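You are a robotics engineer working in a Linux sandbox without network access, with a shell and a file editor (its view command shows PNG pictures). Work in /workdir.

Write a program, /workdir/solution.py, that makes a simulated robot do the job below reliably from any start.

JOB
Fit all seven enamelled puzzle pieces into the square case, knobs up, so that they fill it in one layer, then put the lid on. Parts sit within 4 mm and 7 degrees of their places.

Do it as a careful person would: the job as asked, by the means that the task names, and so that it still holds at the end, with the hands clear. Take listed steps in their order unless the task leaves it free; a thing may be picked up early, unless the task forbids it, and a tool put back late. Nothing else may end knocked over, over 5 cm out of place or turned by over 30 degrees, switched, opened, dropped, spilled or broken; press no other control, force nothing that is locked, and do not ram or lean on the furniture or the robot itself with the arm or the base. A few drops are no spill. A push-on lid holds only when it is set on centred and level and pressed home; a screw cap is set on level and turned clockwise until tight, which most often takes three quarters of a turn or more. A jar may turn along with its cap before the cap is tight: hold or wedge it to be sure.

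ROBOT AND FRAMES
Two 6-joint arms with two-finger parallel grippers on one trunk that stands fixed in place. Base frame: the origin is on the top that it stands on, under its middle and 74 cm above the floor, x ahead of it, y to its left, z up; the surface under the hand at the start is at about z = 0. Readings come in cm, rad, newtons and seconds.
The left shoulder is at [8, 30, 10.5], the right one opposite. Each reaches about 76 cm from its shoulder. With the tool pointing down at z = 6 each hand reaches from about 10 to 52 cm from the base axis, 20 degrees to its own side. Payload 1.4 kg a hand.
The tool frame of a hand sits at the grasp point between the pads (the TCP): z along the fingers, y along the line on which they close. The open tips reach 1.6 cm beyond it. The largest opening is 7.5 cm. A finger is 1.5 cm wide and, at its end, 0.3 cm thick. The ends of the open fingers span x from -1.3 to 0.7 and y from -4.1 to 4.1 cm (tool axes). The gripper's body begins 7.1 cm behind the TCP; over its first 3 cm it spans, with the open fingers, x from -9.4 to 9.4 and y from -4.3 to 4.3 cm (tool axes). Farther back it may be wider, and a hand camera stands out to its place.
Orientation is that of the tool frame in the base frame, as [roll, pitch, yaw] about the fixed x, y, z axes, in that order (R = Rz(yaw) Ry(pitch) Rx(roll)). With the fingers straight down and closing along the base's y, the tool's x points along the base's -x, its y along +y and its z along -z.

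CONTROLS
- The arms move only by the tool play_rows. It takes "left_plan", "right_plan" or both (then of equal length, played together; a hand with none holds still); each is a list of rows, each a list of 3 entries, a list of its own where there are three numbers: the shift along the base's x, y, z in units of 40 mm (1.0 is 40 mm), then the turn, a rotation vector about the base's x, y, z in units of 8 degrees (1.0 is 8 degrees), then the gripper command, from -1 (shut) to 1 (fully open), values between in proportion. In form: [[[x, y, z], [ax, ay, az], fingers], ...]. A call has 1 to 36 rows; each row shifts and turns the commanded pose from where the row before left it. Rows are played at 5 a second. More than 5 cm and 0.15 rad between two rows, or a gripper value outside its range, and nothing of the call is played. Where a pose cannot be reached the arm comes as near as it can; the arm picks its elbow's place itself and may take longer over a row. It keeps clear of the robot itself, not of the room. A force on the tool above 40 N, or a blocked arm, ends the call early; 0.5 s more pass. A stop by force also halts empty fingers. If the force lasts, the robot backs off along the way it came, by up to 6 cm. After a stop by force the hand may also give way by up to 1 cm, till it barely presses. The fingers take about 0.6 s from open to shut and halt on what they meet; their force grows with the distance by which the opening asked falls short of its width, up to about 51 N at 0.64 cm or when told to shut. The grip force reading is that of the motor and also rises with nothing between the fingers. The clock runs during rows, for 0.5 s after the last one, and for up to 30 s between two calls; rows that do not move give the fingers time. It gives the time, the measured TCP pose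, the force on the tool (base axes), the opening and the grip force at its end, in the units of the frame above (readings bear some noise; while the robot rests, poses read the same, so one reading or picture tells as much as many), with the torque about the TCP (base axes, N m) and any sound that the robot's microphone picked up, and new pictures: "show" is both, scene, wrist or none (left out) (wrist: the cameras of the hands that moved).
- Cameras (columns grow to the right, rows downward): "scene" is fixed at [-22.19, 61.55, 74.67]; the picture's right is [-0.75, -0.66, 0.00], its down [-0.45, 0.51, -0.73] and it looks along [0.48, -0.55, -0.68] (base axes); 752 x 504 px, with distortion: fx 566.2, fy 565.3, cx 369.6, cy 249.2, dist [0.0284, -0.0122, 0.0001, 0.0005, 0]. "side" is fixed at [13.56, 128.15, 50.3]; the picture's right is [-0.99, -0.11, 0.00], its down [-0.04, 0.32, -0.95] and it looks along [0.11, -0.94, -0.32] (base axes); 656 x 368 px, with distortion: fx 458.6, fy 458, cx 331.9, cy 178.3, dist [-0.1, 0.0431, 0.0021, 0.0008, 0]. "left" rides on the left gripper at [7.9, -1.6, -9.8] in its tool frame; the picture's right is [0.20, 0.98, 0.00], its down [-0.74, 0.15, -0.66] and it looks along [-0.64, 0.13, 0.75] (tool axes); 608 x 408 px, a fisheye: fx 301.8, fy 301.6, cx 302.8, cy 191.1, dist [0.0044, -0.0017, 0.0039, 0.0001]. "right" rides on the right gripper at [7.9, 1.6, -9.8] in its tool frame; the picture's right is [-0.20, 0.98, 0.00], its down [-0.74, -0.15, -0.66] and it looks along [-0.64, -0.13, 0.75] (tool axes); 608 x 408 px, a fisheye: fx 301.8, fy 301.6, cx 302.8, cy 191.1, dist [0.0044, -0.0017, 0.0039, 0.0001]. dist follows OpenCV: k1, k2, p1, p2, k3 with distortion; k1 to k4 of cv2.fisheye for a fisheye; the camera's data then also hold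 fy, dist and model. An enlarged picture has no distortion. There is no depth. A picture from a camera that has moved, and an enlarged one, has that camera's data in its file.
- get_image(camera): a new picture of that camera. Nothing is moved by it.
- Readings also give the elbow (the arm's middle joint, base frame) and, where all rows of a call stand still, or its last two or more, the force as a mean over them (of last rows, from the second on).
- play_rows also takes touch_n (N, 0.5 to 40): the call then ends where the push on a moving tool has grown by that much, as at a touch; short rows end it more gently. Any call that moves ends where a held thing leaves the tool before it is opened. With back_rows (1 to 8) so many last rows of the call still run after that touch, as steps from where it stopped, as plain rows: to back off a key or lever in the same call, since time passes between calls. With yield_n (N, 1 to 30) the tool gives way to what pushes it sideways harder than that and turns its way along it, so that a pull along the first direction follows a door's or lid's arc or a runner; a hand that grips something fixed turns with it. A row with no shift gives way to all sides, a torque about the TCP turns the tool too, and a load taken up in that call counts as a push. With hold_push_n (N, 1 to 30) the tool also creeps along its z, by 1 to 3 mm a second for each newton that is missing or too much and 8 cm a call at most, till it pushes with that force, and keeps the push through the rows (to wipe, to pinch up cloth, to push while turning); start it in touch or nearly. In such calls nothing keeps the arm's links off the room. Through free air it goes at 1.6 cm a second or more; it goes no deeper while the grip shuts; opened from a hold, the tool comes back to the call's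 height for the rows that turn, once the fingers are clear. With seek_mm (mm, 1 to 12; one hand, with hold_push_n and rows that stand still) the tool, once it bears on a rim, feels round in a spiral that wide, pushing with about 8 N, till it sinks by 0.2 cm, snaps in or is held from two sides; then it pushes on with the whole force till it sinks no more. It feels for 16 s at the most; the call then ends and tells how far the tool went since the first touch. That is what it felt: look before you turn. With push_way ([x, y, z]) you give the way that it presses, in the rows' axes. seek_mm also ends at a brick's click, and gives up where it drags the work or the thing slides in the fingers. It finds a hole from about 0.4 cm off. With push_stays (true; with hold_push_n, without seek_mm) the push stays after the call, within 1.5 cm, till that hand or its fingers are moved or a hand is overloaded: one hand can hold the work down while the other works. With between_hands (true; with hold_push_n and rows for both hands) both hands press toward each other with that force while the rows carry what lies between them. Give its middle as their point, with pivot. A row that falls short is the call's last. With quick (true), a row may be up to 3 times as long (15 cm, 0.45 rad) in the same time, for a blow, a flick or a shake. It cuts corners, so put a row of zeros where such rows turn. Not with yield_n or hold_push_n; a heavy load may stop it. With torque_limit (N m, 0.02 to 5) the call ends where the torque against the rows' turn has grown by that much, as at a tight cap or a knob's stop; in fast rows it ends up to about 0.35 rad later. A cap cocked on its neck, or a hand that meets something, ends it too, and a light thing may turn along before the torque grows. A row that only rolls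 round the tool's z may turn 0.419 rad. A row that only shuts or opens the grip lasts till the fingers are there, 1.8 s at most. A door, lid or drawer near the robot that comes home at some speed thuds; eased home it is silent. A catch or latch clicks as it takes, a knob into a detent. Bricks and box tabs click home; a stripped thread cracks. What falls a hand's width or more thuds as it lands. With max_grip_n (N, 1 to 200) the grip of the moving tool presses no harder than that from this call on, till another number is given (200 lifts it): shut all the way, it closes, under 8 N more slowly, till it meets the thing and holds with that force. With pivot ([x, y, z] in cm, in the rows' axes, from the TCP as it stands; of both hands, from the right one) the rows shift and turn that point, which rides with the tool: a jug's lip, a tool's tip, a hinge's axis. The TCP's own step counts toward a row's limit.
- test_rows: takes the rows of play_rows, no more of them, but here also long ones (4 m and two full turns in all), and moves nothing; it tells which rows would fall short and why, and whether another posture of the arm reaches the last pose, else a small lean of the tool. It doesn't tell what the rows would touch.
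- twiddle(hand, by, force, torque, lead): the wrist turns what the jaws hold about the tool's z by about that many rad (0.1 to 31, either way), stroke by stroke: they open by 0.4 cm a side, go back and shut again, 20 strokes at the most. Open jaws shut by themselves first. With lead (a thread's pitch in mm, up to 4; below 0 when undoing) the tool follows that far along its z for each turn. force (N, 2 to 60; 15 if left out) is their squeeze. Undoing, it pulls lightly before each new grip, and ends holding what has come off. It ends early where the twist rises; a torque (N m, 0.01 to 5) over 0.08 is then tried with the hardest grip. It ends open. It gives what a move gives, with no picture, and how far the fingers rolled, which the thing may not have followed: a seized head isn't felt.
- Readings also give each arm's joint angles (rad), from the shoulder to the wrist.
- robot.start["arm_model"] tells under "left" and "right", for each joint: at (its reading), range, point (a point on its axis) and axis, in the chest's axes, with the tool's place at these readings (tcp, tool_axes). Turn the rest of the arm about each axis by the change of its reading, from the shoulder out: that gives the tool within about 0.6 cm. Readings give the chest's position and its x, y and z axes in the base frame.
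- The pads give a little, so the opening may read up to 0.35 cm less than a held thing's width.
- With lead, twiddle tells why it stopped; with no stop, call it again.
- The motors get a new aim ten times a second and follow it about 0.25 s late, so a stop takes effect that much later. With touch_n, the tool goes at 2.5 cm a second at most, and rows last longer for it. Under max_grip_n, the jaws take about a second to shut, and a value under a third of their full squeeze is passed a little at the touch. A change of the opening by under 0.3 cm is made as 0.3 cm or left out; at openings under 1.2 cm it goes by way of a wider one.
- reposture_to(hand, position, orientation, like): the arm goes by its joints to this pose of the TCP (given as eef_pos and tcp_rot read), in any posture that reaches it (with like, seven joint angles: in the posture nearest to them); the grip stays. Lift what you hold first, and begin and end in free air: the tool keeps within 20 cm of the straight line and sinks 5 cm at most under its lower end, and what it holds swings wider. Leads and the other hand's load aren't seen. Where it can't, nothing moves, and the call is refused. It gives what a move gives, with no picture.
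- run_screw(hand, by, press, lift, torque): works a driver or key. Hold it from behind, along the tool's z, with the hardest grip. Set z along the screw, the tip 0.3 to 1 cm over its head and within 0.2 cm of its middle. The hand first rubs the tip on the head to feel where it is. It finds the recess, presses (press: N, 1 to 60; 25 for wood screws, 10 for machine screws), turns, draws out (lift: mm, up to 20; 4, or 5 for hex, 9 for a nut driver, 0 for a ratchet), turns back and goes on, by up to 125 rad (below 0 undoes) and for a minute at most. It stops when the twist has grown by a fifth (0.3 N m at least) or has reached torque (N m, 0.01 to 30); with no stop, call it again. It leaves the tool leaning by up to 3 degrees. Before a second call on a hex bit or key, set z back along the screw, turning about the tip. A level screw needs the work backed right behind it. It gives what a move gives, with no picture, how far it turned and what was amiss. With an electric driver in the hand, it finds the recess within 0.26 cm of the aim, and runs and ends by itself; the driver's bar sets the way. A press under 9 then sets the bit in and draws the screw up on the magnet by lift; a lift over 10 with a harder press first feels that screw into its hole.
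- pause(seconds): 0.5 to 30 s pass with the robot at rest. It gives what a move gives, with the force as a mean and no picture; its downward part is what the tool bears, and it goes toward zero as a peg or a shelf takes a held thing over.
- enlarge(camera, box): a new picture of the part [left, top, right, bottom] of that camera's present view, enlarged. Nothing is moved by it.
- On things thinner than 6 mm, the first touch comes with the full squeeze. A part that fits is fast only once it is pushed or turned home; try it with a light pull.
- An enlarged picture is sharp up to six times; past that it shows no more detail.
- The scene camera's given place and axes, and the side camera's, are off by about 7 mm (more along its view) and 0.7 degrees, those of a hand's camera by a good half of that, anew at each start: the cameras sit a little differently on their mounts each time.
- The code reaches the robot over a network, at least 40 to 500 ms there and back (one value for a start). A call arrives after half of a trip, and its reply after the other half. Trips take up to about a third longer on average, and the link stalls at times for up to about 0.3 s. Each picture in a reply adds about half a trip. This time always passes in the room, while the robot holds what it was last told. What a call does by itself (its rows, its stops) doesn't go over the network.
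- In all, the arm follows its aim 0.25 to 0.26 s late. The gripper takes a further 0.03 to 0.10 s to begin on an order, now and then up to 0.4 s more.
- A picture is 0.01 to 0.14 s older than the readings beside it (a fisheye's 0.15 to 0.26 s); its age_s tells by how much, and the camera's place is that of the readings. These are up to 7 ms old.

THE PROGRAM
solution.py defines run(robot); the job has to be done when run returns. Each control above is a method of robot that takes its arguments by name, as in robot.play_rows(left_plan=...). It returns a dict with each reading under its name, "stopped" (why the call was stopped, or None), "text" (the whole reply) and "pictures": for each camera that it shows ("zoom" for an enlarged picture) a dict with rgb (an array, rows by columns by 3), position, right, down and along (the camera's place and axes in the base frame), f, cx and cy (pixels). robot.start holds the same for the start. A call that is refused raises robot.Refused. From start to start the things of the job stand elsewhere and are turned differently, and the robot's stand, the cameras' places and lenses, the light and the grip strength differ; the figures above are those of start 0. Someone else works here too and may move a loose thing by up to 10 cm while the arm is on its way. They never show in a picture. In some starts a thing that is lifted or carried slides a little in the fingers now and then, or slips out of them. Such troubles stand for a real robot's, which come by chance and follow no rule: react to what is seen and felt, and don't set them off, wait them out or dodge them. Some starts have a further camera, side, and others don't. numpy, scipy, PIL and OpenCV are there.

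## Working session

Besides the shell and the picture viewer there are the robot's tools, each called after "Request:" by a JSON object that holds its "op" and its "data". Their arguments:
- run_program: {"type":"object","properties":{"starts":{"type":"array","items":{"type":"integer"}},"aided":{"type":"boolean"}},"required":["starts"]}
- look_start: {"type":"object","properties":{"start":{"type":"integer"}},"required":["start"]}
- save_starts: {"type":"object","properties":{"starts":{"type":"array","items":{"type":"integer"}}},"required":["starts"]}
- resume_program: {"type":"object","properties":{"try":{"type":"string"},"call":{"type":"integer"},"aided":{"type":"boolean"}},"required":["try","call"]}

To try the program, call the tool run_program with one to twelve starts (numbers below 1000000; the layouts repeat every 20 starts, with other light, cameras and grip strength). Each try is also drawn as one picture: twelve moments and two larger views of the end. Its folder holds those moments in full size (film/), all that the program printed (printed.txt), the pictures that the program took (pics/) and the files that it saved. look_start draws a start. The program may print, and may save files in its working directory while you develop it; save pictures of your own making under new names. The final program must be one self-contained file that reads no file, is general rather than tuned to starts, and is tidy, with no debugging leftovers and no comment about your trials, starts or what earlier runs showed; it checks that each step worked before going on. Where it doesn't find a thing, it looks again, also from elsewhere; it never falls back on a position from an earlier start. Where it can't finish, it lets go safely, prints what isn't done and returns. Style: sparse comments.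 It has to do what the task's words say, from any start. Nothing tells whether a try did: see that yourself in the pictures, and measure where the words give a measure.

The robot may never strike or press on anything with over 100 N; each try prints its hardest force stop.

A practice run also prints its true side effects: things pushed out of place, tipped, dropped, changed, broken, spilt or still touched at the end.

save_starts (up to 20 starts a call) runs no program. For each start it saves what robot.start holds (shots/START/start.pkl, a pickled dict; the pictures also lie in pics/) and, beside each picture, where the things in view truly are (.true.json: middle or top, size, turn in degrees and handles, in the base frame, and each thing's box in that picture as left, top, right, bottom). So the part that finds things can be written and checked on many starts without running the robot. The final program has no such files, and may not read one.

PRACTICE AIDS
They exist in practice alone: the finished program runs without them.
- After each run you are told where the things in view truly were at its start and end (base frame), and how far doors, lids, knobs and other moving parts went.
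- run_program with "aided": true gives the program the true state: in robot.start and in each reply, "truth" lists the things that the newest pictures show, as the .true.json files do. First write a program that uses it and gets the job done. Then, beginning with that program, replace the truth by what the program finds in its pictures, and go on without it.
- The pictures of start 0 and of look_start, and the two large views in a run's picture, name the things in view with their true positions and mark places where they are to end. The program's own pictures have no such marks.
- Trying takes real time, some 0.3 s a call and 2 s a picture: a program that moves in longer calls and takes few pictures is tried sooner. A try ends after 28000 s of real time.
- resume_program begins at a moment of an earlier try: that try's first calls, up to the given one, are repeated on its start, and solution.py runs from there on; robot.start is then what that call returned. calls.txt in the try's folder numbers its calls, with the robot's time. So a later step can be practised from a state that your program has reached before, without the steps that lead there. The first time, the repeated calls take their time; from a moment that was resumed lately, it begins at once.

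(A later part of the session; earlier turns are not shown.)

View /tmp/m.png

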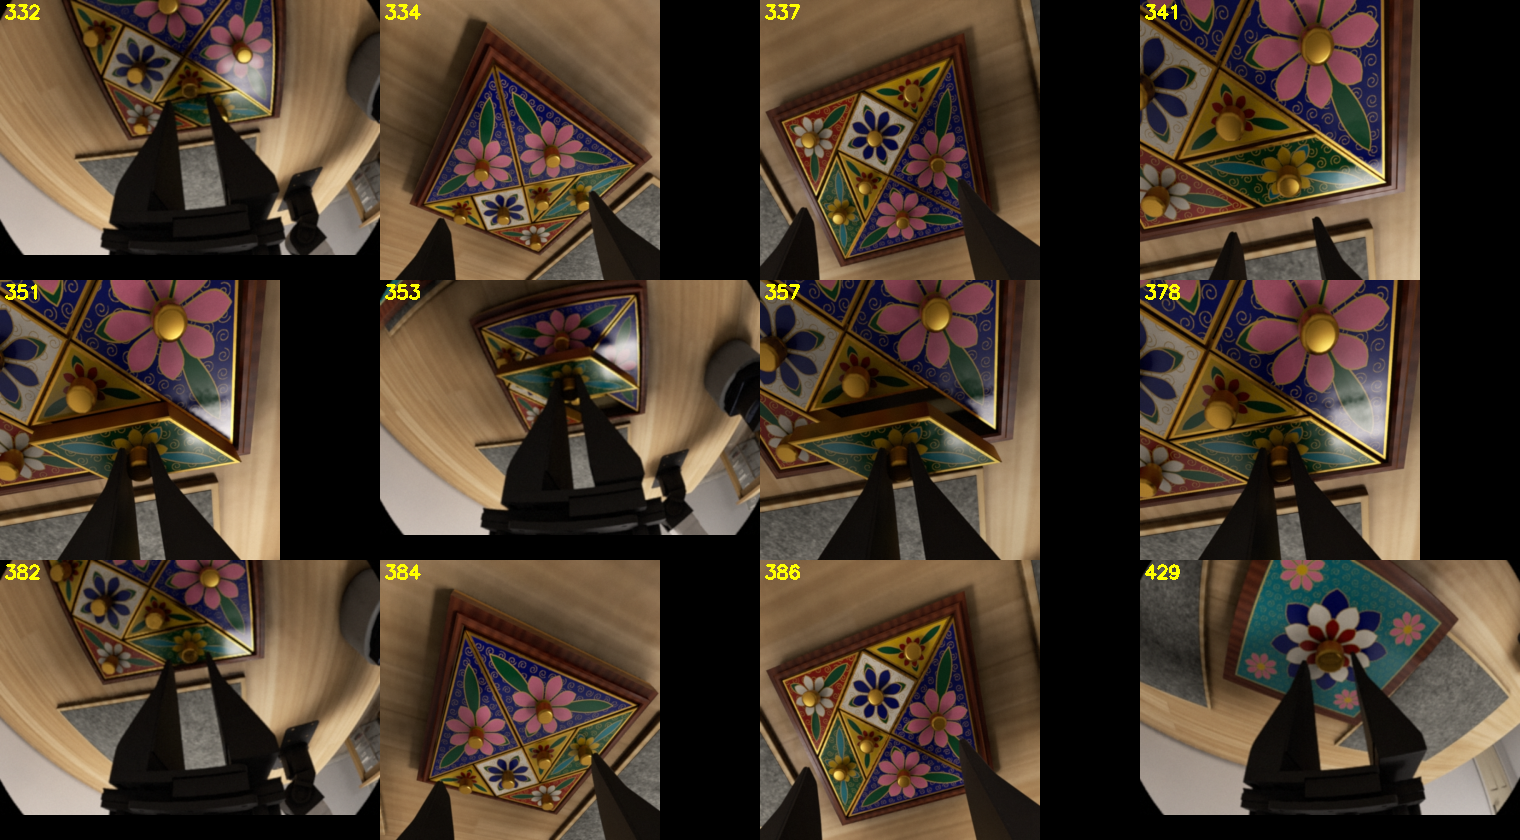

